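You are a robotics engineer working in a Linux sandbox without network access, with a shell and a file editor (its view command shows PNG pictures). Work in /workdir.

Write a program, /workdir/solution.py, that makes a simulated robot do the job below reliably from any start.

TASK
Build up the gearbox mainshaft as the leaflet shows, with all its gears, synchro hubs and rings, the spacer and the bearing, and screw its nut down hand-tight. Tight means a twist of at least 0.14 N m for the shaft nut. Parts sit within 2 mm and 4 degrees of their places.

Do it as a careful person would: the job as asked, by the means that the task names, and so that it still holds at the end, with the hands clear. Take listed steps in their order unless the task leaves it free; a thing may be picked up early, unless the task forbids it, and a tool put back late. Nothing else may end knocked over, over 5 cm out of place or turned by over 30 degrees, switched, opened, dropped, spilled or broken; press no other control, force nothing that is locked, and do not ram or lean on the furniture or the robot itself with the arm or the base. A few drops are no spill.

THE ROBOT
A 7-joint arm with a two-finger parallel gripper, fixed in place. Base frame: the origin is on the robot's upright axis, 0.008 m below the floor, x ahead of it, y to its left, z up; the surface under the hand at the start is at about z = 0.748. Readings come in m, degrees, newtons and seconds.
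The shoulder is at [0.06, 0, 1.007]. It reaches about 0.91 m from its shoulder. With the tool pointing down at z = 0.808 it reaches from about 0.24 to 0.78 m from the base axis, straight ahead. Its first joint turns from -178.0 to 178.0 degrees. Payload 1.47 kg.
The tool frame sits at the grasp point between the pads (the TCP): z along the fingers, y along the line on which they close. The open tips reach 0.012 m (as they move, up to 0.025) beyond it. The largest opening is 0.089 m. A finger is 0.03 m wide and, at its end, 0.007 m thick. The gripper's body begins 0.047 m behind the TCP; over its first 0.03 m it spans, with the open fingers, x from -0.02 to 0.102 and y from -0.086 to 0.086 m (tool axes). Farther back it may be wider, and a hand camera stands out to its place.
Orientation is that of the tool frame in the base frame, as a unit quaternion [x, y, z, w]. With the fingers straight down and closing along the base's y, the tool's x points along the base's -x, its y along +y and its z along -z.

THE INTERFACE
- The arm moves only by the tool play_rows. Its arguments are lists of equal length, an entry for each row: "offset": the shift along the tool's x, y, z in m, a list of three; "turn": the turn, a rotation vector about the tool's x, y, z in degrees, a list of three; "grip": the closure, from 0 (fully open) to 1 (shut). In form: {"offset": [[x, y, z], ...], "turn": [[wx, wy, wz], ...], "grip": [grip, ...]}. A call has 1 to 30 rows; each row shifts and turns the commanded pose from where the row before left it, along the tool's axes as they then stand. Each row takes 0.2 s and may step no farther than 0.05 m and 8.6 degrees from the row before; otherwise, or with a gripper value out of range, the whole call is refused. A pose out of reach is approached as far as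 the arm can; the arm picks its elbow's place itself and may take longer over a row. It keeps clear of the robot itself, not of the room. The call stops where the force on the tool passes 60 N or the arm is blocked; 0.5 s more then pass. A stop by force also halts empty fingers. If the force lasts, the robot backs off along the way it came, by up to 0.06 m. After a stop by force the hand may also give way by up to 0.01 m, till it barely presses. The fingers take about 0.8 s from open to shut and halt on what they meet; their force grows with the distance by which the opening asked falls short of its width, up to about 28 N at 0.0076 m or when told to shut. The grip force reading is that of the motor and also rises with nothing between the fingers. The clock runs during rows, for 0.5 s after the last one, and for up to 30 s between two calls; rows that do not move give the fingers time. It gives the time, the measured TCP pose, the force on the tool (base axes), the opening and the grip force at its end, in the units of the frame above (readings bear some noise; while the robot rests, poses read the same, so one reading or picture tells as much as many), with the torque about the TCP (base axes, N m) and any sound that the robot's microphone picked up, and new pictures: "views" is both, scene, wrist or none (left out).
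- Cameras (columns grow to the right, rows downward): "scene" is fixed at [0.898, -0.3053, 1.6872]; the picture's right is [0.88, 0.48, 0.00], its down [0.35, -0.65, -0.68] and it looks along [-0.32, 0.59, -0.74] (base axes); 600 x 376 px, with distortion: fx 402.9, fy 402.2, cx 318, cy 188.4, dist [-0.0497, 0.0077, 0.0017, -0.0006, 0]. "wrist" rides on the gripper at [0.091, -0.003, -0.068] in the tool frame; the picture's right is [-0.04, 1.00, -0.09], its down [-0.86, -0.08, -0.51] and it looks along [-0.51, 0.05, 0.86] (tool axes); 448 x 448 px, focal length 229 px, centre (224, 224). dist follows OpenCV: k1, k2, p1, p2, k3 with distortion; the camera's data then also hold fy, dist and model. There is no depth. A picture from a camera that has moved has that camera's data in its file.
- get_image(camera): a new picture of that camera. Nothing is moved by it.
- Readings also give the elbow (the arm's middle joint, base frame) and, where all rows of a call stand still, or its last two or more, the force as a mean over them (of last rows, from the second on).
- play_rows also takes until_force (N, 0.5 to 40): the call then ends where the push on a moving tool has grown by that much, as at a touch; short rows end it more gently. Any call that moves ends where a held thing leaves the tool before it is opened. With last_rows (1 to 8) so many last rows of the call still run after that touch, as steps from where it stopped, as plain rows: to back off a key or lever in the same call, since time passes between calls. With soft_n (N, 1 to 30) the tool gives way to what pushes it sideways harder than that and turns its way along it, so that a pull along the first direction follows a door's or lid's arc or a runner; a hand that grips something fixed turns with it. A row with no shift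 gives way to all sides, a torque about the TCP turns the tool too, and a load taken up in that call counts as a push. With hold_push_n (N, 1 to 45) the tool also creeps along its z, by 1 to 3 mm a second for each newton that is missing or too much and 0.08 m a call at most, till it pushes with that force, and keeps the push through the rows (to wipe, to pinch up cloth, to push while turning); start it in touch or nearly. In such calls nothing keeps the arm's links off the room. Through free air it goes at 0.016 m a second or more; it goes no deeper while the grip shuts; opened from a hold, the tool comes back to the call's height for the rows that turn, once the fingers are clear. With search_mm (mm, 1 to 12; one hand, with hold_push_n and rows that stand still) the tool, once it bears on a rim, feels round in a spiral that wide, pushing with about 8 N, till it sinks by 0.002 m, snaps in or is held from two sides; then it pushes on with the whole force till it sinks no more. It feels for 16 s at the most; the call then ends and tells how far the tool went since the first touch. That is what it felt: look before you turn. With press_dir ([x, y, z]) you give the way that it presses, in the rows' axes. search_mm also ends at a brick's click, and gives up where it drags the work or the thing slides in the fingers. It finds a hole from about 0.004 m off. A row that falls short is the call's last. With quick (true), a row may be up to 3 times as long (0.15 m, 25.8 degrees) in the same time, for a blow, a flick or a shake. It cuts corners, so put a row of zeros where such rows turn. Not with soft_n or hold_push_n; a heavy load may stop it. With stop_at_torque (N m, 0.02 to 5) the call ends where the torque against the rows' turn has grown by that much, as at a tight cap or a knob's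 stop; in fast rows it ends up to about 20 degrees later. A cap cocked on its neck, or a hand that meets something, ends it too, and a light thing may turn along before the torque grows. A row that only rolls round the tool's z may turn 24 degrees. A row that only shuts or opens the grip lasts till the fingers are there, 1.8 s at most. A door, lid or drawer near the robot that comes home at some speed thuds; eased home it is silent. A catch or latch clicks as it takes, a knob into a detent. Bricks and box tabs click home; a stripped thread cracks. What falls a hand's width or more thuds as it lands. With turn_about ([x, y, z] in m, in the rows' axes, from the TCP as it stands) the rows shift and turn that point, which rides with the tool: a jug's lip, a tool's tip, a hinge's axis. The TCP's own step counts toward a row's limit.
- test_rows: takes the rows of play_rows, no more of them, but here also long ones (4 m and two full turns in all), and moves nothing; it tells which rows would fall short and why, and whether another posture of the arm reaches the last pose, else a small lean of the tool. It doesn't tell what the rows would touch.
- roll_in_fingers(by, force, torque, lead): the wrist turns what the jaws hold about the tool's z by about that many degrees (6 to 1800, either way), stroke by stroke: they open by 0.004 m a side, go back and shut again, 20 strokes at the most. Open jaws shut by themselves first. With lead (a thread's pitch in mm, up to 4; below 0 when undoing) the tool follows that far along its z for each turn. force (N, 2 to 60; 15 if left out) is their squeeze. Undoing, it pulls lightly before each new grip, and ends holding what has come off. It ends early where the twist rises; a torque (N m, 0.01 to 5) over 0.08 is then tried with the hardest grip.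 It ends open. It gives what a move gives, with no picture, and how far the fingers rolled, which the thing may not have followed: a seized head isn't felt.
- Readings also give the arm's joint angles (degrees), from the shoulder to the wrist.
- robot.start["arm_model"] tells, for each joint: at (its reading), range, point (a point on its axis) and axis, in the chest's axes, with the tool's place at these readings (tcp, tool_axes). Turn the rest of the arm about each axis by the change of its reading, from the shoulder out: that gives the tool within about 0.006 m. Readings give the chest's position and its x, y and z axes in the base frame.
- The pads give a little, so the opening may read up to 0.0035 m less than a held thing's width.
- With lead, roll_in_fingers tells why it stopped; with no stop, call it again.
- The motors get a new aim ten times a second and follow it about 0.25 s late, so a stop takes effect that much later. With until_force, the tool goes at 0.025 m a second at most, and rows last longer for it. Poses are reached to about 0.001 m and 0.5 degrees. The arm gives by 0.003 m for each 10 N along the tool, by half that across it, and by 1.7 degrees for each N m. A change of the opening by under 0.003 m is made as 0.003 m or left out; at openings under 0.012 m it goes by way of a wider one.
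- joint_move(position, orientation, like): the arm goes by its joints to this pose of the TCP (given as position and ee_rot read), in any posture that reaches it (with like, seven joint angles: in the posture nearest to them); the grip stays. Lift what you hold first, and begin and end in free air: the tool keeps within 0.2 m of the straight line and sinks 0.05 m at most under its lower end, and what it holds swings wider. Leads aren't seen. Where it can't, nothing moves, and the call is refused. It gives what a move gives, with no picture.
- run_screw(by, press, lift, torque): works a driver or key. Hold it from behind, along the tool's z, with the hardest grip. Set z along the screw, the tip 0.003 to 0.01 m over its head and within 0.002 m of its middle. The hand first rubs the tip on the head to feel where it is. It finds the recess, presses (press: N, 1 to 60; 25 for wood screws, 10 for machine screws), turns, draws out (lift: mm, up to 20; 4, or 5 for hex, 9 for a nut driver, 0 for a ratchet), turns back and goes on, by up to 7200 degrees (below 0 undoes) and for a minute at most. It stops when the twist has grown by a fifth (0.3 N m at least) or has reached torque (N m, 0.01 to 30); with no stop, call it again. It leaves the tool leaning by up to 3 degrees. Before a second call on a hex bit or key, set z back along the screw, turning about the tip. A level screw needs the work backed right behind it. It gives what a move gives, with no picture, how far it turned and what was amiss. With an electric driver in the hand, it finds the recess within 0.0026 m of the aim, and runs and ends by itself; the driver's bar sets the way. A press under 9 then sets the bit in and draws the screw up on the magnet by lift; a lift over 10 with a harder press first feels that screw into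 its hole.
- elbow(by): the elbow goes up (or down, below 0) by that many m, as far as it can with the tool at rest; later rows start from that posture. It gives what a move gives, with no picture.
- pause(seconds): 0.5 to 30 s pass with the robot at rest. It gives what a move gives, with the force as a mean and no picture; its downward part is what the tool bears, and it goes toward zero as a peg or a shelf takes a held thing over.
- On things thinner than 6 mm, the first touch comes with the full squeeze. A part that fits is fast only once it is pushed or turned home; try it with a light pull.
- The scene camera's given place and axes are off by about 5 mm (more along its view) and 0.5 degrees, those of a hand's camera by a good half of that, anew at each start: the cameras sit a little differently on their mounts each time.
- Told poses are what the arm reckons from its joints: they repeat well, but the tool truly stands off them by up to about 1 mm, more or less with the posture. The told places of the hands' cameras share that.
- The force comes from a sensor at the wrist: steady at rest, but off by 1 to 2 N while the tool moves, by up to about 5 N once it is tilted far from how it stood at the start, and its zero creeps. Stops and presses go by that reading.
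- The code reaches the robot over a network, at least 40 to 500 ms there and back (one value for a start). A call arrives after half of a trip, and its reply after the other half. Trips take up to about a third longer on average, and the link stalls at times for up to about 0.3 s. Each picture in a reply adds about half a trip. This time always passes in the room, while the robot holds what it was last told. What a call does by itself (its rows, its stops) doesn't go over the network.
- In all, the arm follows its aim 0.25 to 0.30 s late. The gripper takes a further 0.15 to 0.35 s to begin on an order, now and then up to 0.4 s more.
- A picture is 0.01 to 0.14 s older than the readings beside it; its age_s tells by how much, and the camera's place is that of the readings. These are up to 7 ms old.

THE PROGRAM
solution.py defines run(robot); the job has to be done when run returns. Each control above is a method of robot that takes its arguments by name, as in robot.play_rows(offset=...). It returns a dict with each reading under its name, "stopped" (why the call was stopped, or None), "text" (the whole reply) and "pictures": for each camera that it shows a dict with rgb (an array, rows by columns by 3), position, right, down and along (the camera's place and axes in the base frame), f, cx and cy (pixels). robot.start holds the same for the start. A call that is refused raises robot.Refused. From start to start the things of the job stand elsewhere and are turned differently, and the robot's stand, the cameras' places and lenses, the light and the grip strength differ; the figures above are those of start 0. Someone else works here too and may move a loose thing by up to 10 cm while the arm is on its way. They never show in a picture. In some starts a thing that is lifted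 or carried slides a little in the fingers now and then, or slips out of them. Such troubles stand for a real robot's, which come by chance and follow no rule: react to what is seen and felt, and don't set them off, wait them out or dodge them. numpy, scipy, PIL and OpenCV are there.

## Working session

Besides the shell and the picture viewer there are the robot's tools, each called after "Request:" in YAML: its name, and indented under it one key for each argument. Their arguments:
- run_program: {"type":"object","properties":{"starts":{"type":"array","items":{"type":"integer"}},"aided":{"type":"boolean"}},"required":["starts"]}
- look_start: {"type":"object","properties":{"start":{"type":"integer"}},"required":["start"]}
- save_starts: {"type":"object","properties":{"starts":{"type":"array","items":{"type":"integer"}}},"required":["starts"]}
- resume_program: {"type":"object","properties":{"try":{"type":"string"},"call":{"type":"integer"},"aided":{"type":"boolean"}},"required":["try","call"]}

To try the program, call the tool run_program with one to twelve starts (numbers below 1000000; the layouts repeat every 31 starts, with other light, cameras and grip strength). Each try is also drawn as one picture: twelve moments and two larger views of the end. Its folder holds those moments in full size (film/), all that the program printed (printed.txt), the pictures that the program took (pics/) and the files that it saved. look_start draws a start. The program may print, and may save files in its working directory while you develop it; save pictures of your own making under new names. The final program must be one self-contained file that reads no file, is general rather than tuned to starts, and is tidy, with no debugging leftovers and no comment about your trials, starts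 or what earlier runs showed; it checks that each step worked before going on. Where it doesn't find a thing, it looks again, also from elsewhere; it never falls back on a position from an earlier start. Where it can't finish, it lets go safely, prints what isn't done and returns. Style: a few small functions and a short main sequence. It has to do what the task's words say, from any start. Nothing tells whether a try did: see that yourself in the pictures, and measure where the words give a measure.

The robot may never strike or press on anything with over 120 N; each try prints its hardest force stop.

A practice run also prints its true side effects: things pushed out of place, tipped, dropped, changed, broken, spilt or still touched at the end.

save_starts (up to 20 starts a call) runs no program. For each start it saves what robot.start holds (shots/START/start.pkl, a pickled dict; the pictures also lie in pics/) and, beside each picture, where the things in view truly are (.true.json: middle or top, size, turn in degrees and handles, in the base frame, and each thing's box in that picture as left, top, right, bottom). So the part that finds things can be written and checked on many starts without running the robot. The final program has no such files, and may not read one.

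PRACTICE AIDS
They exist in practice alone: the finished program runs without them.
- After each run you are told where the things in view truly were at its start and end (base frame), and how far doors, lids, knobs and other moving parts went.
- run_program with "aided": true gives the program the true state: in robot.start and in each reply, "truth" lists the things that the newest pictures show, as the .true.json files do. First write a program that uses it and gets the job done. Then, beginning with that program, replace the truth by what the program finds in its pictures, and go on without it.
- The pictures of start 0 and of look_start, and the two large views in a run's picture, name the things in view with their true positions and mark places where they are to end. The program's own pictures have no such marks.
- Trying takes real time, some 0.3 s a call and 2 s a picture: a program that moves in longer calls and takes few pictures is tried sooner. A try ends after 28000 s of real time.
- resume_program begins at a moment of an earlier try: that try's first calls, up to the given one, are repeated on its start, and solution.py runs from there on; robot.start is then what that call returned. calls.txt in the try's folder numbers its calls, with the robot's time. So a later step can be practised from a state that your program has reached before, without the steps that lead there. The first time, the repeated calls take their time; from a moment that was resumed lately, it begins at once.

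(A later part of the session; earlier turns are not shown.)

```bash
cd /workdir && sed -n 1,440p solution.py
```

```text
"""Build up the gearbox mainshaft as its leaflet shows, and tighten the nut.

The hand's camera finds the stand and the parts; the heights and the shaft's axis are felt.
The shaft is longer than the fingers, so a part is held by the fingers' corners with the hand
leaning, and is led down to its seat that way.

A pose is [x, y, z, heading, lean]: the TCP, the direction in which the camera stands out, and
how far the wrist leans to that side (degrees). The jaws always close along a level line.
"""
from collections import Counter, namedtuple
from contextlib import contextmanager, suppress
from copy import copy
from itertools import product

import cv2
import numpy as np
from scipy import ndimage, optimize
from scipy.spatial.transform import Rotation

MM = 0.001
UP = np.array([0.0, 0.0, 1.0])
SHOULDER = np.array([0.06, 0.0, 0.0])
MAST = 103.0            # the first joint's angle at which the upper arm nears the robot's mast
OPEN = 0.089            # the jaws' largest opening
SPARE = 0.009           # how much wider than a part they open
BENCH_GUESS = 0.748     # the bench's height until it has been felt
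TRAVEL = 0.36           # height over the bench at which the hand clears the shaft and the boards
LIFT = 0.055            # how far a part is lifted to pass over the others
CARRY_LEAN = 42.0       # the hand's body passes the shaft, and the camera stays off the bench
LOOKS = [(0.185, -30), (0.185, -45), (0.185, -10), (0.26, -30), (0.26, -45), (0.36, -30)]   # height and lean
TOUCH = 4.0             # the force that counts as a touch, in N
TIGHT = 0.3             # the twist that the nut is given, in N m
TRIES = 8               # how often a part is checked and tried again

# Greenness, blueness and lightness against the mat.
TONES = {"hole": (-0.1, 0, -2.2), "black": (-0.15, 0, -1.6), "dark": (-0.1, 0, -0.8), "steel": (-0.15, 0, -0.4),
         "shade": (0, 0, -0.5), "red": (-0.6, -1.1, -0.4), "yellow": (0.25, -1.5, 0.1), "green": (0.35, 0.2, -0.5),
         "blue": (-0.25, 1, -0.4), "brass": (0.1, -1, -0.6), "orange": (-0.3, -1.3, -0.4)}

# The drawing, in mm at nominal size; the shaft's felt height gives the true scale. The jaws take a
# part by the diameter "hold", with their corners "hold_at" over its underside. "bands" is how it
# looks from above, from the middle out to each radius.
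SHAFT_HEIGHT = 231.5
Part = namedtuple("Part", "name radius height hold hold_at lean bands")
RED = Part("red gear", 42, 26, 44, 19.5, 42, {15.5: "hole", 18.5: "steel", 21: "red", 23.5: "steel", 30: "dark",
                                              37: "red", 41: "steel"})
YELLOW = Part("yellow gear", 37, 34, 74, 9, 45, {13.5: "hole", 16: "steel", 22.5: "yellow", 27.5: "dark",
                                                 34: "yellow", 38: "dark"})
GREEN = Part("green gear", 33.5, 25, 67, 0, 41, {12.5: "hole", 15.5: "steel", 21: "green", 23.5: "steel", 32: "dark"})
BLUE = Part("blue gear", 29.5, 25, 59, 9, 42, {9.5: "hole", 19.5: "steel", 26: "blue", 30: "dark"})
BLACK = Part("black hub", 30, 22, 60, 3, 43, {14.5: "hole", 23: "steel", 28.5: "black"})
SILVER = Part("silver hub", 30, 22, 60, 3, 42, {12: "hole", 30: "steel"})
RING = Part("synchro ring", 27.5, 10, 54, 0, 42, {19: "shade", 25.5: "brass"})
SPACER = Part("spacer collar", 19, 10, 38, 0, 42, {6: "dark", 17.5: "black"})
BEARING = Part("ball bearing", 23.5, 14, 47, 0, 42, {9.5: "hole", 13: "steel", 19: "orange", 24: "steel"})
NUT = Part("shaft nut", 15.5, 14, 27, 2, 0, {7: "hole", 14: "brass"})
PARTS = [RED, YELLOW, GREEN, BLUE, BLACK, SILVER, RING, SPACER, BEARING, NUT]
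# The leaflet's order, with the height of each part's underside over the bench.
STACK = [(RED, 36), (RING, 55), (BLACK, 62), (RING, 80), (YELLOW, 84), (SPACER, 118), (GREEN, 128),
         (RING, 146), (SILVER, 153), (RING, 171), (BLUE, 175), (BEARING, 200), (NUT, 215)]
PRESS_FIT = 10.5        # the bearing has to be pressed for so much of its way
PITCH = 2.0             # how far the hand follows the nut in a turn


class Trouble(Exception):
    """A step did not work."""


class Lost(Exception):
    """A part is nowhere to be seen."""


@contextmanager
def reporting(subject):
    """Print the trouble that a step meets, and go on after it."""
    try:
        yield
    except Trouble as trouble:
        print(f"{subject}: {trouble}")


# ---------------------------------------------------------------- poses and the arm

def level(heading):
    return np.array([np.cos(np.radians(heading)), np.sin(np.radians(heading)), 0.0])


def azimuth(point):
    """The direction from the shoulder to a point."""
    return np.degrees(np.arctan2(point[1] - SHOULDER[1], point[0] - SHOULDER[0]))


def apart(a, b):
    """Distance as seen from above."""
    a, b = np.asarray(a), np.asarray(b)
    return np.sqrt((a[..., 0] - b[..., 0]) ** 2 + (a[..., 1] - b[..., 1]) ** 2)


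def axes(pose):
    """The tool's axes, as columns."""
    out, lean = level(pose[3]), np.radians(pose[4])
    return np.column_stack([np.cos(lean) * out - np.sin(lean) * UP, level(pose[3] - 90),
                            -np.sin(lean) * out - np.cos(lean) * UP])


def shifted(pose, by):
    return pose + np.r_[by, 0, 0]


def tip_length(width):
    """How far the fingers reach beyond the TCP at an opening."""
    return np.interp(width, [0, 0.027, 0.049, 0.067, 0.08, OPEN], [24.4, 25.1, 22.7, 19.6, 15.7, 12.4]) * MM


def corners_at(point, heading, lean, width):
    """The pose that has the fingers' lowest corners on either side of a point."""
    pose = np.r_[point, heading, lean]
    return shifted(pose, -axes(pose) @ [0.015 * np.sign(lean), 0, tip_length(width)])


def between(poses, step, turn):
    """Evenly spaced poses along a route, without its first."""
    out = []
    for a, b in zip(poses, poses[1:]):
        count = max(np.linalg.norm((b - a)[:3]) / step, np.linalg.norm((b - a)[3:]) / turn)
        out += list(np.linspace(a, b, int(np.ceil(count)) + 1)[1:])
    return out or poses[-1:]


class Arm:
    """The robot, with the pose and the opening that it was last told."""

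    def __init__(self, robot):
        self.robot, self.width = robot, OPEN
        self.model = {key: np.array(value, float) for key, value in robot.start["arm_model"].items()}
        self.limits = self.model["range"] + [4, -4]
        self.limits[0, 1], self.limits[3] = MAST, (29, 155)
        self.chest = np.array(robot.start["chest position"])
        self.pose = np.zeros(5)
        self.read(robot.start)
        self.adopt()
        self.camera = self.rot.T @ (robot.start["pictures"]["wrist"]["position"] - self.position)

    def read(self, reply):
        self.reply, self.position = reply, np.array(reply["position"])
        self.joints, self.opening = np.array(reply["joint angles"], float), reply["gripper_width"]

    def call(self, control, **arguments):
        """Use one of the robot's controls. Gives why it stopped or fell short, or None."""
        try:
            self.read(control(**arguments))
        except self.robot.Refused as refusal:
            raise Trouble(refusal) from None
        return self.reply["stopped"] or ("out of reach" if "out of reach" in self.reply["text"] else None)

    def adopt(self):
        """Go on from the measured pose, after a move that ended somewhere of its own."""
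        self.rot = Rotation.from_quat(self.reply["ee_rot"]).as_matrix()
        heading = np.degrees(np.arctan2(self.rot[0, 1], -self.rot[1, 1]))
        heading = self.pose[3] + (heading - self.pose[3] + 180) % 360 - 180
        self.pose = np.r_[self.position, heading, np.degrees(np.arctan2(-self.rot[2, 0], -self.rot[2, 2]))]

    def swing(self, pose, joints):
        """Go to a pose by the joints, high over the bench."""
        why = self.call(self.robot.joint_move, position=pose[:3].tolist(), like=list(map(float, joints)),
                        orientation=Rotation.from_matrix(axes(pose)).as_quat().tolist())
        self.pose, self.rot = pose, axes(pose)
        if why:
            self.adopt()
            raise Trouble(why)

    def play(self, poses, **options):
        """Pass through poses, a row for each. Gives why it stopped, or None."""
        for first in range(0, len(poses), 30):
            rows = [self.pose] + poses[first:first + 30]
            rots = [self.rot] + [axes(pose) for pose in rows[1:]]
            why = self.call(
                self.robot.play_rows,
                offset=[(rot.T @ (b - a)[:3]).tolist() for rot, a, b in zip(rots, rows, rows[1:])],
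                turn=[Rotation.from_matrix(a.T @ b).as_rotvec(degrees=True).tolist() for a, b in zip(rots, rots[1:])],
                grip=[float(1 - self.width / OPEN)] * (len(rows) - 1), **options)
            self.pose, self.rot = rows[-1], rots[-1]
            if why:
                return why
        return None

    def move(self, *route, step=0.04, turn=7.5):
        why = self.play(between([self.pose, *route], step, turn))
        if why:
            self.adopt()
            raise Trouble(why)
        if self.relieve():
            raise Trouble("something holds the hand back")

    def relieve(self):
        """Stop pushing if the hand is held back from its aim. Gives whether it was."""
        held_back = np.linalg.norm(self.position - self.pose[:3]) > 0.008
        if held_back:
            self.play(between([self.pose, np.r_[self.position, self.pose[3:]]], 0.01, 1))
        return held_back

    def settle(self, pose):
        """Go to a pose in free air, and correct what the arm misses it by."""
        self.move(pose, step=0.02)
        for _ in range(2):
            if np.linalg.norm(self.position - pose[:3]) > 0.5 * MM:
                self.pose = np.r_[self.position, pose[3:]]
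                self.move(pose)

    def feel(self, by, force=TOUCH, step=0.003):
        """Shift in a straight line until it takes a force (None: the robot's own limit). Gives whether it did."""
        start, way = self.pose, by / np.linalg.norm(by)
        why = self.play(between([start, shifted(start, by)], step, 1), **{"until_force": force} if force else {})
        if why:
            self.pose = shifted(start, way * (way @ (self.position - start[:3])))
        return why is not None or self.relieve()

    def jaws(self, width):
        self.width = min(width, OPEN)
        self.play([self.pose] * 2)

    def side(self):
        """Whether the camera stands out to the left (1) or to the right (-1)."""
        return 1 if self.joints[6] < 0 else -1

    def corner_height(self):
        return self.position[2] - corners_at(np.zeros(3), *self.pose[3:], self.opening)[2]

    def picture(self):
        self.play([self.pose] * 2, views="wrist")
        return self.reply["pictures"]["wrist"]

    def links(self, joints):
        """The TCP, the tool's axes, and a point on each joint's axis with its direction."""
        model = self.model
        turns = Rotation.from_rotvec(model["axis"] * (joints - model["at"])[:, None], degrees=True).as_matrix()
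        rot, origin, points, directions = np.eye(3), self.chest, [], []
        for turn, point, axis in zip(turns, model["point"], model["axis"]):
            points.append(origin + rot @ point)
            directions.append(rot @ axis)
            origin, rot = origin + rot @ (point - turn @ point), rot @ turn
        return origin + rot @ model["tcp"], rot @ model["tool_axes"].T, np.array(points), np.array(directions)

    def solve(self, joints, pose, ease=np.ones(7)):
        """The joint angles near these that give a pose, or None. ease weights each joint's share."""
        goal = axes(pose)
        for _ in range(25):
            tcp, rot, points, directions = self.links(joints)
            miss = np.r_[pose[:3] - tcp, Rotation.from_matrix(goal @ rot.T).as_rotvec()]
            if np.abs(miss).max() < 1e-3:
                return joints if np.all((self.limits[:, 0] < joints) & (joints < self.limits[:, 1])) else None
            jacobian = np.vstack([np.cross(directions, tcp - points).T, directions.T]) * ease
            change = ease * np.degrees(jacobian.T @ np.linalg.solve(jacobian @ jacobian.T + 1e-4 * np.eye(6), miss))
            joints = joints + change * min(1, 20 / np.abs(change).max())
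        return None


# ---------------------------------------------------------------- keeping clear of things

Thing = namedtuple("Thing", "place part turn")
Approach = namedtuple("Approach", "route first_joints last_joints room")


class Bench:
    """What is known of the bench."""

    def __init__(self):
        self.z = BENCH_GUESS
        self.unit = 1.1 * MM              # true length of a mm of the drawing; generous until felt
        self.shaft = None                 # the foot of the shaft's axis
        self.plate = None                 # the corners of the stand's plate
        self.to_do = list(STACK)          # the parts that are not on the shaft yet
        self.things = []                  # loose things; part is None where it isn't known
        self.fence = []                   # the mat's far border, from which the boards slope back
        self.free = np.empty((0, 3))      # places well inside the mat
        self.baulked = []                 # gripping poses that the hand was stopped short of
        self.squint = 0j                  # the camera's error in a close look, at heading 0

    def on_shaft(self, height):
        return np.r_[self.shaft[:2], self.z + height * self.unit]

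    def forget(self, place):
        self.things = [thing for thing in self.things if apart(thing.place, place) > 0.025]

    def room_at(self, place):
        """The distance to the nearest loose thing's middle."""
        return min((apart(thing.place, place) for thing in self.things), default=1)

    def by_fence(self, place):
        return any(apart(place, post) < 0.07 for post in self.fence)

    def free_places(self, near):
        """Places with nothing round them, the nearest and easiest to reach first."""
        places = [place for place in self.free if apart(place, self.shaft) > 0.15 and self.room_at(place) > 0.1]
        places.sort(key=lambda place: apart(place, near) + 2 * abs(apart(place, SHOULDER) - 0.5))
        return [np.r_[place[:2], self.z] for place in places]

    def missing(self):
        """The names of the parts that are still needed and have no known place."""
        known = Counter(thing.part.name for thing in self.things if thing.part)
        return list(Counter(part.name for part, _ in self.to_do) - known)

    def obstacles(self, but=None, boards=True):
        """Upright cylinders (x, y, radius, top), without the thing at a place."""
        sized = [(self.shaft, 14, SHAFT_HEIGHT), (self.shaft, 34, 36), (self.shaft, 55, 8)]
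        sized += [(place, 0, 8) for place in np.linspace(self.plate, np.roll(self.plate, 1, 0), 12).reshape(-1, 2)]
        sized += [(self.shaft, part.radius, seat + part.height) for part, seat in STACK[:-len(self.to_do)]]
        sized += [(thing.place, *((thing.part.radius, thing.part.height) if thing.part else (40, 34)))
                  for thing in self.things if but is None or apart(thing.place, but) > 0.025]
        sized += [(place + back * level(azimuth(place)), radius, top) for place in self.fence if boards
                  for back, radius, top in ((0, 0, 90), (0.018, 0, 180), (0.036, 0, 300), (0.09, 25, 300))]
        return np.array([[*place[:2], radius * self.unit, self.z + top * self.unit] for place, radius, top in sized])


def spheres(arm, joints, pose, width):
    """Middles and radii of balls that cover the hand, its camera and the forearm."""
    tip, half = tip_length(width), width / 2
    side = [(x, half + 0.004, tip - back, 0.005) for x in (-0.011, 0, 0.011) for back in (0.004, 0.014, 0.026)]
    side += [(0, half + 0.012, tip - 0.05, 0.02), (0, 0.6 * half + 0.034, -0.065, 0.026), (0, 0.022, -0.068, 0.024)]
    hand = np.array(side + [(x, -y, z, r) for x, y, z, r in side]
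                    + [(0, 0, -back, 0.055) for back in (0.11, 0.16, 0.21, 0.25)]
                    + [(*(arm.camera + share * np.array([-0.05, 0, -0.07])), 0.018) for share in (0.1, 0.4, 0.7)])
    points, directions = arm.links(joints)[2:]
    forearm = points[5] - np.outer([0, 0.06, 0.12, 0.18, 0.24, 0.3], directions[4])
    return np.vstack([pose[:3] + hand[:, :3] @ axes(pose).T, forearm]), np.r_[hand[:, 3], [0.075] * len(forearm)]


def rehearse(arm, joints, route, width, obstacles, load=0.0):
    """The joint angles at a route's end and the least room on the way, or (None, -1). load: a held part's radius."""
    room = 1.0
    for pose in [route[0]] + between(route, 0.025, 8):
        before, joints = joints, arm.solve(joints, pose)
        if joints is None or np.abs(joints - before).max() > 25:
            return None, -1
        middles, radii = spheres(arm, joints, pose, width)
        middles, radii = np.vstack([middles, pose[:3] + (load - 0.025) * UP]), np.r_[radii, load]
        beside = np.maximum(apart(middles[:, None], obstacles) - obstacles[:, 2], 0)
        over = np.maximum(middles[:, 2:] - obstacles[:, 3], 0)
        room = min(room, (np.hypot(beside, over) - radii[:, None]).min())
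        if room < 0:
            return None, -1
    return joints, room


def plan_approach(arm, bench, pose, width, but=None):
    """A clear way down to a pose from travelling height, or None."""
    outward = azimuth(pose)
    aside = pose[3] - outward
    joints = np.array([outward, 30, 0, 100, -pose[4] * np.sin(np.radians(aside)), 55, -aside])
    joints = arm.solve(joints, pose, ease=np.array([1, 1, 0.2, 1, 1, 1, 1]))
    if joints is None:
        return None
    for inward in (0, 0.08, 0.18):
        high = shifted(pose, (bench.z + TRAVEL - pose[2]) * UP - inward * level(outward))
        route = [high, shifted(pose, LIFT * UP), pose]
        first_joints, room = rehearse(arm, joints, route[::-1], width, bench.obstacles(but))
        if room > 0:
            return Approach(route, first_joints, joints, room)
    return None


def plan_carry(arm, bench, goal, load):
    """A clear route for a held part, or None: over as few things as can be, rising away from the bench's edges."""
    start, things, obstacles = arm.pose, bench.obstacles(boards=False), bench.obstacles()

    def risk(a, b, least=0.0):
        points = np.linspace(*np.broadcast_arrays(a[..., :2], b[..., :2]), 16)
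        over = sum(apart(points, thing) < thing[2] + load + 0.01 for thing in things) > 0
        return (0.1 + over.mean(0)) * (least + apart(a, b))

    def pose_at(place, height, like):
        return np.r_[place[:2], height, like[3] + azimuth(place) - azimuth(like), like[4]]

    detour = apart(bench.free, start) + apart(bench.free, goal) - apart(start, goal)
    spots = np.vstack([start[:3], bench.free[detour < 0.3]])
    low = risk(start, spots)[:, None] + risk(spots[:, None], spots)
    high = risk(spots, spots, 0.3) + 2 * risk(spots, goal) + abs(apart(spots, SHOULDER) - apart(goal, SHOULDER)) / 3
    for foot in [*np.argsort(low.min(0) + high)[:30], 0]:
        for like, height in product((goal, start), (goal[2], goal[2] + 0.07)):
            route = [pose_at(spots[low[:, foot].argmin()], start[2], start), pose_at(spots[foot], start[2], like),
                     pose_at(spots[foot], height, like), pose_at(goal, height, goal), goal]
            if rehearse(arm, arm.joints, [start] + route, arm.opening, obstacles, load)[1] > 0.003:
                return route
    return None


def comfort(bench, approach):
    """How good an approach is: roomy, the elbow half bent, the wrist not straight, and unlike those that failed."""
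    joints, pose = approach.last_joints, approach.route[2]
    failures = sum(apart(pose, other) < 0.03 and abs(pose[3] - other[3]) < 40 for other in bench.baulked)
    return (min(approach.room, 0.012) / 0.004 - ((joints[3] - 95) / 60) ** 2 - (joints[6] / 175) ** 2
            - max(0, 1 - abs(joints[5]) / 30) - 2 * failures)


def within_reach(arm, pose):
    """A pose, drawn in toward the shoulder if the arm does not reach it."""
    nearer = (shifted(pose, -inward * level(azimuth(pose))) for inward in np.arange(0, 0.25, 0.02))
    return next((pose for pose in nearer if arm.solve(arm.joints, pose) is not None), pose)


def way_up(arm, bench, pose):
    """The route to travelling height: straight up as far as the arm reaches, and only then inward."""
    route = between([pose, np.r_[pose[:2], bench.z + TRAVEL, pose[3:]]], 0.025, 1)
    return route[:2] + [within_reach(arm, pose) for pose in route[2:]]


def rise(arm, bench):
    if arm.pose[2] < bench.z + TRAVEL - 0.02:
        arm.move(*way_up(arm, bench, arm.pose))


def carry(arm, bench, goal, part):
    """Bring the held part to a pose; over the top of everything if there is no lower way."""
    route = plan_carry(arm, bench, goal, part.radius * bench.unit)
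    arm.move(*route or [*way_up(arm, bench, arm.pose), *way_up(arm, bench, goal)[::-1], goal])


def travel(arm, bench, pose, joints):
    """Go to a pose high over the bench; if the arm won't go there at once, turn the hand upright at half reach."""
    rise(arm, bench)
    with suppress(Trouble):
        return arm.swing(pose, joints)
    outward = min(azimuth(pose), MAST - 15)
    place = SHOULDER + 0.45 * level(outward) + (bench.z + TRAVEL) * UP
    with suppress(Trouble):
        arm.swing(np.r_[place, outward, 0], [outward, 0, 0, 80, 0, 90, 0])
    return arm.move(np.r_[place, arm.pose[3] + outward - azimuth(arm.pose), 0], np.r_[place, pose[3], 0], pose)


def come_down(arm, bench, approach, width):
    """Bring the hand to just over an approach's end."""
    travel(arm, bench, approach.route[0], approach.first_joints)
    arm.width = min(width, OPEN)
    arm.move(approach.route[1])


# ---------------------------------------------------------------- pictures

def tones(picture):
    """Greenness, blueness and lightness of each pixel, as logarithms, so that light cancels out."""
```

```bash
cd /workdir && sed -n 440,860p solution.py
```

```text
    """Greenness, blueness and lightness of each pixel, as logarithms, so that light cancels out."""
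    r, g, b = np.log(cv2.GaussianBlur(picture["rgb"].astype(np.float32), (0, 0), 0.7) + 5).transpose(2, 0, 1)
    return np.dstack([g - (r + b) / 2, b - r, (r + g + b) / 3])


def sample(picture, image, points):
    """What an image of a picture's size holds at an array of points in the room."""
    local = (points - picture["position"]) @ np.array([picture["right"], picture["down"], picture["along"]]).T
    pixels = picture["f"] * local[..., :2] / np.maximum(local[..., 2:], 1e-3) + [picture["cx"], picture["cy"]]
    return cv2.remap(image, (pixels - 0.5).astype(np.float32), None, cv2.INTER_LINEAR)


def grid(middle, half, cell):
    """A level square of points."""
    steps = np.arange(-round(half / cell), round(half / cell) + 1) * cell
    x, y = np.meshgrid(steps, steps)
    return middle + np.dstack([x, y, 0 * x])


CELL = 2 * MM
TopView = namedtuple("TopView", "points tones seen mat blue")
Lump = namedtuple("Lump", "place width length turn")


def top_view(picture, middle, half):
    """A picture as a map of the bench, its colours taken against those of the green mat."""
    points = grid(middle, half, CELL)
    view = sample(picture, tones(picture), points)
    seen = sample(picture, np.ones(picture["rgb"].shape[:2], np.float32), points) > 0.99
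    seen = ndimage.binary_erosion(seen & (apart(points, picture["position"]) < 0.42), iterations=4)
    smooth = cv2.GaussianBlur(view, (0, 0), 1.5)
    colours = smooth[seen]
    green = np.median(colours[colours[:, 0] >= np.percentile(colours[:, 0], 80)], axis=0)
    mat = seen & (smooth[..., 0] > 0.8 * green[0] - 0.04) & (np.abs(smooth[..., 1] - green[1]) < 0.25)
    return TopView(points, view - green, seen, mat, seen & (smooth[..., 1] - green[1] > 0.2))


def ring_mean(mask, inner, outer):
    radius = apart(grid(0, outer, CELL), [0, 0])
    ring = (inner <= radius) & (radius <= outer)
    return cv2.filter2D(mask.astype(np.float32), -1, ring / ring.sum(), borderType=cv2.BORDER_CONSTANT)


def rounded(mask, radius):
    """The part of a mask that a disc of some radius can sweep."""
    cores = ndimage.distance_transform_edt(mask, CELL) > radius
    return ndimage.distance_transform_edt(~cores, CELL) <= radius


def find_mat(views, stand):
    """The mat round the stand, with what lies on it, but without the green print on the boards."""
    grey = np.percentile(np.concatenate([view.tones[view.seen, 0] for view in views]), 20)
    green = np.any([view.mat & (cv2.blur(view.tones[..., 0], (5, 5)) > grey / 2) for view in views], axis=0)
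    near = apart(views[0].points, stand) < 0.09
    others, _ = ndimage.label(~(rounded(green, 0.005) | near))
    small = np.bincount(others.ravel())[others] * CELL ** 2 < 0.02
    return ndimage.binary_propagation(near, mask=rounded((others == 0) | small, 0.04))


def find_plate(view):
    """The likeliest place of the stand's blue plate: how sure it is (0 to 1), and its corners."""
    score = ring_mean(view.blue, 0.03, 0.06) * ring_mean(view.mat, 0.09, 0.12)
    middle = view.points.reshape(-1, 3)[score.argmax()]
    pieces, _ = ndimage.label(ndimage.binary_opening(view.blue, iterations=3))
    plate = view.points[np.isin(pieces, pieces[(apart(view.points, middle) < 0.05) & (pieces > 0)])]
    return (score.max(), cv2.boxPoints(cv2.minAreaRect(plate[:, :2].astype(np.float32)))) if len(plate) else (0, None)


def clutter(views, plate, known):
    """Where views agree that there is something other than mat, soft shadow, the plate or a known round thing."""
    points, plain = views[0].points, ~np.any([view.seen for view in views], axis=0)
    on_plate = cv2.fillConvexPoly(np.zeros(plain.shape), np.int32((plate - points[0, 0, :2]) / CELL), 1)
    for view in views:
        light = view.tones[..., 2]
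        lit = light > ndimage.grey_closing(ndimage.median_filter(light, 5), 55) - 0.6
        plain |= view.mat & (lit | (ndimage.morphological_gradient(light, 3) < 0.3))
        plain |= ndimage.binary_dilation(view.blue & ndimage.binary_dilation(on_plate, iterations=3), iterations=2)
    for place, radius in known:
        plain |= apart(points, place) < radius
    return ndimage.binary_opening(ndimage.binary_closing(~plain, iterations=2))


def find_lumps(points, mask):
    """The middle, width, length and crosswise direction of each piece of a mask."""
    for cells in ndimage.value_indices(ndimage.label(mask)[0], ignore_value=0).values():
        piece = points[cells]
        directions = np.linalg.eigh(np.cov(piece[:, :2].T))[1]
        low, high = np.percentile(piece[:, :2] @ directions, [0, 100], axis=0)
        yield Lump(np.r_[directions @ (low + high) / 2, piece[0, 2]], *(high - low),
                   np.degrees(np.arctan2(directions[1, 0], directions[0, 0])))


def find_discs(points, mask, radius):
    """The discs of about a radius in a mask, also where they touch something else."""
    inside = ring_mean(mask, 0.6 * radius, 0.95 * radius)
    score = inside - ring_mean(mask, 1.05 * radius, 1.05 * radius + 0.008)
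    peaks = (score == ndimage.maximum_filter(score, 21)) & (score > 0.5) & (inside > 0.7)
    return [Lump(place, 2 * radius, 2 * radius, 0) for place in points[peaks]]


def find_round_things(view):
    """Middles of the things on the mat whose edges run in circles."""
    slope = (cv2.Sobel(view.tones, -1, 1, 0) + 1j * cv2.Sobel(view.tones, -1, 0, 1)) / 8
    edges = view.seen * (slope ** 2).sum(2) / ((np.abs(slope) ** 2).sum(2) + 0.05 ** 2)
    spoke = grid(0, 0.045, CELL) @ [1, 1j, 0] + 1e-9
    score = 0
    for inner, outer in ((7, 19), (12, 24), (18, 32), (26, 44)):
        weight = ((inner * MM < np.abs(spoke)) & (np.abs(spoke) < outer * MM)) / np.abs(spoke)
        kernel = weight / weight.sum() * (spoke / np.abs(spoke)) ** 2
        score = np.maximum(score, cv2.filter2D(edges.real, -1, kernel.real) + cv2.filter2D(edges.imag, -1, kernel.imag))
    peaks = (score == ndimage.maximum_filter(score, 21)) & (score > 0.42) & (ring_mean(view.mat, 0.045, 0.06) > 0.3)
    return list(view.points[peaks])


def unroll(picture, image, middle, radii):
    """An image along circles round a point: radii by angles by channels."""
    angles = np.linspace(0, 2 * np.pi, 180, endpoint=False)
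    spokes = np.column_stack([np.cos(angles), np.sin(angles), 0 * angles])
    return sample(picture, image, middle + radii[:, None, None] * spokes)


def centre(picture, guess):
    """The point near a guess round which the circles in a picture are sharpest."""
    image, radii = tones(picture), np.arange(6, 34, 0.5) * MM

    def blur(shift):
        slope = np.diff(unroll(picture, image, guess + np.r_[shift, 0] * MM, radii), axis=0)
        return -(slope.mean(1) ** 2).sum()

    start = min(grid(0, 6, 1)[..., :2].reshape(-1, 2), key=blur)
    corners = start + np.array([[0, 0], [0.5, 0], [0, 0.5]])
    best = optimize.minimize(blur, start, method="Nelder-Mead", options={"initial_simplex": corners, "xatol": 0.02})
    return guess + np.r_[best.x, 0] * MM


def likeness(part, radii):
    """The tones that a part shows at some radii, with its shadow on the mat."""
    edges = list(part.bands)
    bands = np.array([TONES[name] for name in part.bands.values()] + [(0, 0, -0.4)])
    fading = np.exp(-np.maximum(radii - edges[-1], 0) / 10)
    return ndimage.gaussian_filter1d(bands[np.searchsorted(edges, radii)] * fading[:, None], 2, axis=0)


def recognise(picture, place, unit):
    """The thing at a place, told by its bands. Its turn is the direction of a nut's corners."""
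    radii = np.arange(2, 50, 0.5)
    circles = unroll(picture, tones(picture), place, radii * unit)

    def pattern(profile):
        weighted = (profile - profile.mean(0)) * [3, 1.7, 1]
        return weighted.ravel() / np.linalg.norm(weighted)

    seen = pattern(np.median(circles, axis=1))
    match = [max(seen @ pattern(likeness(part, radii * zoom)) for zoom in (0.96, 1, 1.04)) for part in PARTS]
    brass = -circles[np.abs(radii - 14) <= 1.5, :, 1].mean(0)
    turn = -np.angle(np.fft.fft(brass)[6], deg=True) / 6
    return Thing(place, PARTS[np.argmax(match)] if max(match) > 0.7 else None, turn)


# ---------------------------------------------------------------- finding things

def overview(arm, bench, heading, reach=0.5):
    """A picture of the bench from high up."""
    heading = min(heading, MAST - 5)
    place = SHOULDER + reach * level(heading) + (bench.z + TRAVEL + 0.015) * UP
    travel(arm, bench, np.r_[place, heading, -20], [heading, 0, 0, 80, 0, 60, 0])
    if arm.width < OPEN:
        arm.jaws(OPEN)
    return arm.picture()


def view_under(picture, height):
    return top_view(picture, np.r_[picture["position"][:2], height], 0.36)


def find_stand(arm, bench):
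    """Look along the bench, from where the hand is outward, until the stand is right below."""
    start = azimuth(arm.position)
    for heading in sorted(range(-100, 101, 25), key=lambda heading: abs(heading - start)):
        sure, corners = find_plate(view_under(overview(arm, bench, heading), bench.z))
        if sure > 0.3:
            place = corners.mean(0)
            picture = overview(arm, bench, azimuth(place), np.clip(apart(place, SHOULDER) - 0.06, 0.35, 0.58))
            sure, corners = find_plate(view_under(picture, bench.z))
            if sure > 0.35:
                bench.plate, bench.shaft = corners, np.r_[corners.mean(0), bench.z]
                return
    raise Trouble("the shaft's stand is not to be seen")


def behind_stack(bench, picture, place):
    """Whether the line of sight to a place on the bench passes through what stands on the shaft."""
    sight = np.linspace(place, picture["position"], 60)
    return (apart(sight, bench.shaft)[sight[:, 2] < bench.on_shaft(SHAFT_HEIGHT)[2]] < 0.025).any()


def is_bare(view, place):
    """Whether a view shows plain mat at a place."""
    patch = apart(view.points, place) < 0.02
    return patch.any() and view.mat[patch].all() and view.tones[patch, 2].std() < 0.08


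def note_things(bench, pictures, views, mat):
    """Note the round things on the mat that are not known yet, each from where it is seen best."""
    on_mat = views[0].points[~rounded(~mat, 0.05)]
    sights = [(apart(place, picture["position"]), np.r_[place[:2], bench.z]) for picture in pictures
              for place in find_round_things(view_under(picture, bench.z + 0.012))
              if apart(on_mat, place).min() < CELL and not behind_stack(bench, picture, place)]
    bench.things = [thing for thing in bench.things if thing.part]
    for _, place in sorted(sights, key=lambda sight: sight[0]):
        if bench.room_at(place) > 0.028 and not any(is_bare(view, place) for view in views):
            bench.things.append(Thing(place, None, 0))


def note_mat(bench, views, mat):
    """Note the mat's free places, and its border where that is in sight and doesn't face the robot."""
    points = views[0].points
    bench.free = points[::20, ::20][ndimage.distance_transform_edt(mat, CELL)[::20, ::20] > 0.07]
    seen = ndimage.binary_erosion(np.any([view.seen for view in views], axis=0), iterations=6)
    fence = [place for place in bench.fence if not seen[apart(points, place) < CELL].any()]
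    for outline in cv2.findContours(mat.astype(np.uint8), cv2.RETR_LIST, cv2.CHAIN_APPROX_NONE)[0]:
        columns, rows = outline[::7, 0].T
        border = points[rows, columns]
        facing = np.roll(azimuth(border.T), -1) - np.roll(azimuth(border.T), 1) > 0.3
        fence += list(border[seen[rows, columns] & ~facing])
    bench.fence = [place for place in fence if bench.room_at(place) > 0.05 and apart(place, bench.shaft) > 0.12]


def survey(arm, bench, reach=0.56):
    """Look over the whole bench. Gives the pictures."""
    pictures = [overview(arm, bench, azimuth(bench.shaft) + aside, reach) for aside in (-48, -24, 0, 24, 48)]
    views = [top_view(picture, bench.on_shaft(0), 0.75) for picture in pictures]
    mat = find_mat(views, bench.shaft)
    note_things(bench, pictures, views, mat)
    note_mat(bench, views, mat)
    return pictures


def squint_at(bench, heading):
    error = bench.squint * np.exp(1j * np.radians(heading))
    return np.array([error.real, error.imag, 0])


def plan_look(arm, bench, place, asides=(0, 40, -40, 70, -70, 100, -100, 130, -130, 160, -160), looks=LOOKS):
    """A clear approach that puts the camera right over a place, or None."""
    for (height, lean), aside in product(looks, asides):
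        pose = np.r_[place[:2], bench.z + height, azimuth(place) + aside, lean]
        pose = shifted(pose, -axes(pose) @ arm.camera + squint_at(bench, pose[3]))
        approach = plan_approach(arm, bench, pose, OPEN)
        if approach and approach.room > 0.008:
            return approach
    return None


def close_view(arm, bench, approach):
    """The picture at an approach's end, and its top view."""
    come_down(arm, bench, approach, OPEN)
    arm.move(approach.route[2])
    picture = arm.picture()
    picture = dict(picture, position=picture["position"] - squint_at(bench, arm.pose[3]))
    return picture, top_view(picture, np.r_[picture["position"][:2], bench.z + 0.016], 0.15)


def look_closely(arm, bench, approach):
    """The thing under the camera at an approach's end, or None."""
    picture, view = close_view(arm, bench, approach)
    place = min(find_round_things(view), key=lambda place: apart(place, picture["position"]), default=None)
    if place is None or apart(place, picture["position"]) > 0.045 or behind_stack(bench, picture, place):
        return None
    return recognise(picture, centre(picture, place), bench.unit)


def inspect(arm, bench, place, within):
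    """Look at what lies near a place until the camera is over it within a distance, and note it."""
    for _ in range(3):
        approach = plan_look(arm, bench, place)
        if approach is None:
            return None
        thing = look_closely(arm, bench, approach)
        bench.forget(place)
        if thing is None:
            return None
        bench.forget(thing.place)
        if thing.part and thing.part.name not in bench.missing():
            thing = thing._replace(part=None)
        bench.things.append(thing)
        if apart(thing.place, place) < within:
            return thing
        place = thing.place
    return None


def measure_squint(arm, bench):
    """See one part with the hand turned two ways: the difference gives the camera's error."""
    for thing in sorted(bench.things, key=lambda thing: abs(apart(thing.place, SHOULDER) - 0.45)):
        approaches = [plan_look(arm, bench, thing.place, side * np.array([90, 60, 120]), LOOKS[:1]) for side in (1, -1)]
        sights = [look_closely(arm, bench, approach) for approach in approaches if all(approaches)]
        if sights and all(sight and sight.part for sight in sights) and apart(sights[0].place, sights[1].place) < 0.02:
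            turns = [np.exp(1j * np.radians(approach.route[2][3])) for approach in approaches]
            bench.squint = (sights[0].place - sights[1].place) @ [1, 1j, 0] / (turns[0] - turns[1])
            return
    raise Trouble("no part can be seen from two sides")


def take_stock(arm, bench, wanted=PARTS):
    """Look at unknown things, those by the boards last, and again from elsewhere, until no wanted part is missing."""
    def complete():
        return not any(part.name in bench.missing() for part in wanted)

    for reach in (None, 0.5, 0.57, 0.42):
        if reach and not complete():
            survey(arm, bench, reach)
        unknown = [thing.place for thing in bench.things if not thing.part]
        for place in sorted(unknown, key=lambda place: (bench.by_fence(place), azimuth(place))):
            if complete():
                return
            with reporting("a close look"):
                inspect(arm, bench, place, 0.012)


def lumps_like(bench, views, part, within):
    """The lumps in some views whose length is that of a part, within a factor."""
    known = [(bench.shaft, RED)] + [thing[:2] for thing in bench.things if thing.part]
    mask = clutter(views, bench.plate, [(place, (other.radius + 7) * bench.unit) for place, other in known])
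    points, radius = views[0].points, part.radius * bench.unit
    lumps = [lump for lump in find_lumps(points, mask) if 1 / within < lump.length / (2 * radius) < within]
    return lumps + find_discs(points, mask, radius)


def look_at_stray(arm, bench, part, place):
    """What lies at a place, if it has a part's size: as a thing to be taken across its rim. Else None."""
    approach = plan_look(arm, bench, place, looks=LOOKS[3:])
    if approach is None:
        return None
    picture, view = close_view(arm, bench, approach)
    lump = next((lump for lump in lumps_like(bench, [view], part, 1.35) if apart(lump.place, place) < 0.04), None)
    if lump is None:
        return None
    height = 2 * part.radius if lump.width < (part.height + 20) * bench.unit else part.height
    lying = part._replace(height=height, hold=2 * part.radius, hold_at=max(height / 2 - 15, 3), lean=40)
    return Thing(lump.place if on_rim(lying) else centre(picture, lump.place), lying, lump.turn)


def find_stray(arm, bench, part):
    """Look for a part that has landed upside down, aslant or on its rim. Gives it as it lies, or None."""
    views = [top_view(picture, bench.on_shaft(0.7 * part.radius), 0.75) for picture in survey(arm, bench)]
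    places = [lump.place for lump in lumps_like(bench, views, part, 2.3)]
    for place in places + [thing.place for thing in bench.things if not thing.part]:
        stray = look_at_stray(arm, bench, part, place)
        if stray := stray and look_at_stray(arm, bench, part, stray.place):
            return stray
    return None


def locate(arm, bench, part):
    """Where exactly a part lies now, the right way up; or None."""
    for _ in range(3):
        take_stock(arm, bench, [part])
        places = [thing.place for thing in bench.things if thing.part is part]
        if not places:
            break
        thing = inspect(arm, bench, places[-1], 0.003)
        if thing and thing.part is part:
            return thing
    return None


def feel_bench(arm, bench):
    """Touch the bench on a free place near the stand."""
    for place in bench.free_places(near=bench.shaft):
        for aside in (110, -110):
            pose = corners_at(place + 0.02 * UP, azimuth(place) + aside, CARRY_LEAN, 0.05)
            approach = plan_approach(arm, bench, shifted(pose, -0.02 * UP), 0.05)
            if approach and approach.room > 0.02:
                come_down(arm, bench, approach, 0.05)
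                if not arm.feel(-0.09 * UP):
                    raise Trouble("the bench is not to be felt")
                bench.z = arm.corner_height()
                return
    raise Trouble("there is no free place on the bench")


def astride(bench, height, side, width, lean=CARRY_LEAN):
    """The leaning pose, on the left (1) or right (-1), with the fingers' corners astride the shaft."""
    return corners_at(bench.on_shaft(height), azimuth(bench.shaft) + 120 * side, lean, width)


def lean_over_shaft(arm, bench, side, width):
    pose = astride(bench, SHAFT_HEIGHT + 40, side, width)
    high = np.r_[pose[:2], bench.z + TRAVEL, pose[3:]]
    travel(arm, bench, high, [azimuth(pose) + 15 * side, 0, 0, 100, -45 * side, 65, -95 * side])
    arm.jaws(width)
    arm.settle(pose)


def stand_over_shaft(arm, bench, width):
    outward = azimuth(bench.shaft)
    travel(arm, bench, np.r_[bench.shaft[:2], bench.z + TRAVEL - 0.04, outward, 0], [outward, 20, 0, 60, 0, 100, 0])
    arm.jaws(width)


def feel_axis(arm, bench, side):
    """Touch the shaft with either finger. Gives the direction, and the axis's place along it."""
    lean_over_shaft(arm, bench, side, 0.06)
    across, sides = axes(arm.pose)[:, 1], []
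    arm.move(shifted(arm.pose, -0.003 * level(arm.pose[3])))
    if arm.feel(-78 * bench.unit * UP, step=0.005):
        raise Trouble("the fingers do not pass the shaft")
    start = arm.pose
    for sign in (1, -1):
        if not arm.feel(0.04 * sign * across):
            raise Trouble("the shaft is not to be felt")
        sides.append(arm.position @ across)
        arm.move(start)
    bench.shaft = bench.shaft + (np.mean(sides) - bench.shaft @ across) * across
    return across[:2], np.mean(sides)


def feel_shaft(arm, bench):
    """Feel the shaft's height, which gives the scale of all parts, and its axis."""
    stand_over_shaft(arm, bench, 0)
```

```bash
cd /workdir && sed -n 860,1189p solution.py
```

```text
    stand_over_shaft(arm, bench, 0)
    if not arm.feel(-0.1 * UP, step=0.004):
        raise Trouble("the shaft's tip is not to be felt")
    bench.unit = (arm.corner_height() - bench.z) / SHAFT_HEIGHT
    directions, places = zip(*[feel_axis(arm, bench, side) for side in (1, -1)])
    bench.shaft = np.r_[np.linalg.solve(directions, places), bench.z]
    bench.plate = bench.plate - bench.plate.mean(0) + bench.shaft[:2]


# ---------------------------------------------------------------- taking and carrying parts

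def finger_level(arm, bench):
    """The height of the fingers' corners, in mm of the drawing."""
    return (arm.corner_height() - bench.z) / bench.unit


def feel_down(arm, bench, lowest, force=TOUCH):
    """Lower the hand until it touches, or its fingers are at a level. Gives their level."""
    arm.feel((lowest - finger_level(arm, bench)) * bench.unit * UP, force)
    return finger_level(arm, bench)


def holding(arm):
    """Whether the jaws, once at rest, are shut on something."""
    if arm.width == 0:
        arm.jaws(0)
    return arm.width == 0 and arm.opening > 0.008


def holds_well(arm, bench, part):
    return -0.0045 < arm.opening - part.hold * bench.unit < (0.005 if part is NUT else 0.0025)


def on_rim(part):
    return part.height > part.radius


def plan_grip(arm, bench, thing, leans, raised=0):
    """The best approach for taking a thing with the hand leaning in one of these ways, or None."""
    part, outward, approaches = thing.part, azimuth(thing.place), []
    width, point = part.hold * bench.unit + SPARE, np.r_[thing.place[:2], bench.on_shaft(part.hold_at + raised)[2]]
    for lean in leans:
        step = 180 if on_rim(part) else 60 if part is NUT and lean == 0 else 15
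        asides = (thing.turn - outward) % step + np.arange(-180, 180, step)
        approaches += [plan_approach(arm, bench, corners_at(point, outward + aside, lean, width), width, but=point)
                       for aside in asides[np.abs(asides) < 170]]
    return max(filter(None, approaches), key=lambda approach: comfort(bench, approach), default=None)


def grip(arm, bench, part, point):
    """Shut the jaws on a part, so that their corners end on either side of a point."""
    arm.settle(corners_at(point, *arm.pose[3:], part.hold * bench.unit))
    arm.jaws(0)
    if arm.opening < 0.8 * part.hold * bench.unit:
        arm.jaws(part.hold * bench.unit + SPARE)
        raise Trouble("the jaws missed it")


def pick(arm, bench, thing, approach):
    """Take a thing and lift it over the others. Gives how far over its underside it is held."""
    part = thing.part
    come_down(arm, bench, approach, part.hold * bench.unit + SPARE)
    arm.settle(approach.route[1])
    held_at = max(feel_down(arm, bench, part.hold_at - 1.5) + 0.5, part.hold_at)
    bench.forget(thing.place)
    if held_at > part.height:
        bench.baulked.append(approach.route[2])
    grip(arm, bench, part, np.r_[thing.place[:2], bench.z + held_at * bench.unit])
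    arm.move(approach.route[1], step=0.015)
    return held_at


def lower_onto(arm, bench, place):
    """Lower the held part until it rests on the bench, and note that something will lie at a place."""
    bench.things.append(Thing(place, None, 0))
    if not arm.feel(-(LIFT + 0.025) * UP):
        arm.move(shifted(arm.pose, LIFT * UP))
        raise Trouble("there is no bench under it")


def set_down(arm, bench, part):
    """Put the held part on a free place where it is easy to take."""
    for place in bench.free_places(near=arm.pose):
        heading = arm.pose[3] + azimuth(place) - azimuth(arm.pose)
        low = corners_at(place + part.hold_at * bench.unit * UP, heading, arm.pose[4], arm.opening)
        if (plan_approach(arm, bench, low, arm.opening + SPARE)
                and plan_grip(arm, bench, Thing(place, part, heading), [part.lean])):
            carry(arm, bench, shifted(low, LIFT * UP), part)
            lower_onto(arm, bench, place)
            arm.jaws(arm.opening + SPARE)
            return
    raise Trouble("there is no free place for it")


def turn_over(arm, bench, part):
    """Tip the held part from its rim onto a face, or from one face past its rim, and let it sink onto the mat."""
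    lean = arm.pose[4] - (90 if on_rim(part) else 115)
    for aside, place in product((55, -55, 75, -75, 35, -35), bench.free_places(near=arm.pose)):
        low = np.r_[place + 0.03 * UP, azimuth(place) + aside, lean]
        approach, back = plan_approach(arm, bench, low, OPEN), -0.07 * level(low[3])
        if approach and rehearse(arm, approach.last_joints, [low, shifted(low, back)], OPEN, bench.obstacles())[1] > 0:
            come_down(arm, bench, approach, 0)
            lower_onto(arm, bench, place + back / 3)
            arm.jaws(OPEN)
            arm.move(shifted(arm.pose, back + 0.005 * UP), step=0.005)
            return
    raise Trouble("there is no room for turning it over")


def move_aside(arm, bench, thing):
    """Take an awkwardly placed thing whichever way the hand can, and put it on a free place."""
    for raised in (0, 10, 20, 30):
        approach = plan_grip(arm, bench, thing, (-10, -25, -40, 10, 25, 40), raised)
        if approach:
            pick(arm, bench, thing, approach)
            return set_down(arm, bench, thing.part)
    raise Trouble("the hand cannot get at it")


def clear_pockets(arm, bench):
    """Move the parts that the growing stack would shut in."""
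    later = copy(bench)
    later.things, later.to_do = [], STACK[-1:]
    for thing in list(bench.things):
        if thing.part and not any(plan_grip(arm, later, thing, [lean]) for lean in (thing.part.lean, -10, -25, -40)):
            with reporting(thing.part.name):
                seen = inspect(arm, bench, thing.place, 0.003)
                if seen and seen.part is thing.part:
                    move_aside(arm, bench, seen)
            let_go(arm, bench, thing.part)


def right_stray(arm, bench, stray):
    """Turn a stray part over; or, if the hand can't take it so where it lies, move it aside."""
    approach = plan_grip(arm, bench, stray, [stray.part.lean])
    if approach:
        pick(arm, bench, stray, approach)
        turn_over(arm, bench, stray.part)
    else:
        move_aside(arm, bench, stray)


def make_ready(arm, bench, part):
    """See to it that a part lies flat where the leaning hand can take it. Gives it, and the approach."""
    misses = 0
    for _ in range(TRIES):
        if thing := locate(arm, bench, part):
            if approach := plan_grip(arm, bench, thing, [part.lean]):
                return thing, approach
            move_aside(arm, bench, thing)
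        elif stray := find_stray(arm, bench, part):
            right_stray(arm, bench, stray)
        elif (misses := misses + 1) < 3:
            bench.things = []
        else:
            break
    raise Lost(f"the {part.name} is not to be found lying where the hand can take it")


def fetch(arm, bench, part):
    """Bring a part over the shaft's tip. Gives how far over its underside it is held."""
    thing, approach = make_ready(arm, bench, part)
    held_at = pick(arm, bench, thing, approach)
    if held_at > part.hold_at + 3.5 or not holds_well(arm, bench, part):
        raise Trouble("it does not sit right in the fingers")
    over = astride(bench, SHAFT_HEIGHT + held_at + 15, 0 if part is NUT else arm.side(), arm.opening, part.lean)
    carry(arm, bench, over, part)
    arm.settle(over)
    return held_at


# ---------------------------------------------------------------- building up the shaft

def slide_down(arm, bench, part, goal):
    """Lead the held part down until the fingers are at a level; shift it at edges, turn it at splines."""
    first_heading, turn, shift, last = arm.pose[3], -6 * arm.side(), 0, np.inf
    for count in range(20):
        height, heading = feel_down(arm, bench, goal - 5, force=min(7 + count, 11)), arm.pose[3]
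        all_tried = shift == -5 or abs(heading - first_heading) > 62
        if height < goal + 2.5 or all_tried or not holds_well(arm, bench, part):
            return
        if part in (BLACK, SILVER) and height < goal + 25:
            if height > last + 0.5:
                turn = -np.sign(turn) * max(0.6 * abs(turn), 1.5)
            heading += turn
        elif height > last - 5 or count == 0:
            shift = -shift if shift > 0 else 1 - shift
        last = height
        point = bench.on_shaft(height + 3) + shift * MM * level(heading)
        arm.move(shifted(arm.pose, 0.003 * UP), corners_at(point, heading, arm.pose[4], arm.opening))


def let_go(arm, bench, part):
    """Open the jaws if the part is on the shaft; if it isn't, put it back on the bench."""
    if not around_shaft(arm, bench, part) and holding(arm):
        arm.move(shifted(arm.pose, 0.02 * UP))
        set_down(arm, bench, part)
    else:
        arm.jaws(part.hold * bench.unit + SPARE)


def around_shaft(arm, bench, part):
    return apart(arm.position, bench.shaft) < 0.015 and finger_level(arm, bench) < SHAFT_HEIGHT + part.hold_at - 3


def feel_part(arm, bench, part, seat):
    """Let go, and touch the top of the stack. Gives the height of the part's underside, if that is the part."""
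    let_go(arm, bench, part)
    width = (38 if part in (RED, RING) else 32) * bench.unit
    if around_shaft(arm, bench, part):
        height = finger_level(arm, bench) - part.hold_at + part.height + 10
        arm.move(astride(bench, height, arm.side(), width, arm.pose[4]))
        arm.jaws(width)
    else:
        lean_over_shaft(arm, bench, 1, width)
    return feel_down(arm, bench, seat + part.height - 8, force=6) - part.height


def regrip(arm, bench, part, height):
    """Take hold of a part that hangs on the shaft. Gives how far over its underside it is held."""
    arm.move(shifted(arm.pose, 0.003 * UP))
    arm.jaws(part.hold * bench.unit + SPARE)
    grip(arm, bench, part, bench.on_shaft(height + part.hold_at + 1))
    return part.hold_at + 1


def fit(arm, bench, part, seat, short_by=0.0):
    """Put a part on the shaft, and feel that it is down on its seat, or no more than so much short of it."""
    for count in range(TRIES):
        with reporting(part.name):
            height = feel_part(arm, bench, part, seat) if count else 0
            if -1.4 < height - seat < short_by + 1.4:
                return
            held_at = regrip(arm, bench, part, height) if height > seat else fetch(arm, bench, part)
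            slide_down(arm, bench, part, seat + short_by + held_at)
    raise Trouble(f"the {part.name} did not get to its seat")


def press_bearing(arm, bench, seat):
    """Push the bearing home by its inner race with the hand upright; harder if it doesn't go."""
    stand_over_shaft(arm, bench, 24 * bench.unit)
    arm.feel(-0.11 * UP)
    start = shifted(arm.pose, 0.003 * UP)
    for force, leeway in ((40, 0.6), (None, 0.6), (None, 1.2)):
        arm.feel(-0.044 * UP, force, step=0.0015)
        arm.move(start)
        arm.feel(-0.03 * UP)
        if abs(finger_level(arm, bench) - BEARING.height - seat) < leeway:
            return
    raise Trouble("the bearing does not go home")


def turn_nut(arm, bench):
    """Turn the nut, which the jaws stand round, until it stops. Gives whether the twist stopped it."""
    for _ in range(7):
        why = arm.call(arm.robot.roll_in_fingers, by=720, force=20, torque=TIGHT, lead=PITCH)
        arm.adopt()
        arm.width = arm.opening
        if why:
            return "torque" in why
    return False


def feel_nut(arm, bench):
    """Let go, and touch the top of the stack. Gives the height of the nut's underside, if that is the nut."""
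    let_go(arm, bench, NUT)
    stand_over_shaft(arm, bench, 21 * bench.unit)
    arm.feel(-0.11 * UP)
    return finger_level(arm, bench) - NUT.height


def screw_nut(arm, bench, seat):
    """Set the nut on the thread and tighten it, and feel that it is all the way down."""
    tight = False
    for count in range(TRIES):
        with reporting(NUT.name):
            height = feel_nut(arm, bench) if count else 0
            if tight and abs(height - seat) < 1:
                return
            if height > seat - 2:
                regrip(arm, bench, NUT, height)
            else:
                slide_down(arm, bench, NUT, SHAFT_HEIGHT - 6 + fetch(arm, bench, NUT))
            tight = around_shaft(arm, bench, NUT) and turn_nut(arm, bench)
    raise Trouble("the nut did not get tight on its seat")


# ---------------------------------------------------------------- the job

def withdraw(arm, bench):
    """Lower whatever is still held until it rests, let go, and take the hand clear."""
    with reporting("taking the hand clear"):
        if holding(arm):
            arm.feel(-TRAVEL * UP)
            arm.jaws(arm.opening + SPARE)
        rise(arm, bench)


def insist(step, arm, bench, *arguments):
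    """Do a step, up to three times if it meets trouble."""
    for _ in range(2):
        with reporting(step.__name__):
            return step(arm, bench, *arguments)
        withdraw(arm, bench)
    return step(arm, bench, *arguments)


def build(arm, bench):
    for step in (find_stand, survey, feel_bench, feel_shaft, measure_squint, *[take_stock, clear_pockets] * 2):
        insist(step, arm, bench)
    for part, seat in STACK:
        if part is NUT:
            screw_nut(arm, bench, seat)
        elif part is BEARING:
            fit(arm, bench, part, seat, PRESS_FIT)
            insist(press_bearing, arm, bench, seat)
        else:
            fit(arm, bench, part, seat)
        bench.to_do.pop(0)


def run(robot):
    arm, bench = Arm(robot), Bench()
    try:
        build(arm, bench)
    except Exception as trouble:        # whatever it was, the hand has to let go and get clear
        print(f"Giving up: {trouble}")
    withdraw(arm, bench)
    left = ", ".join(part.name for part, _ in bench.to_do)
    print(f"Not done: {left}." if left else "The mainshaft is built up and its nut is tight.")
```

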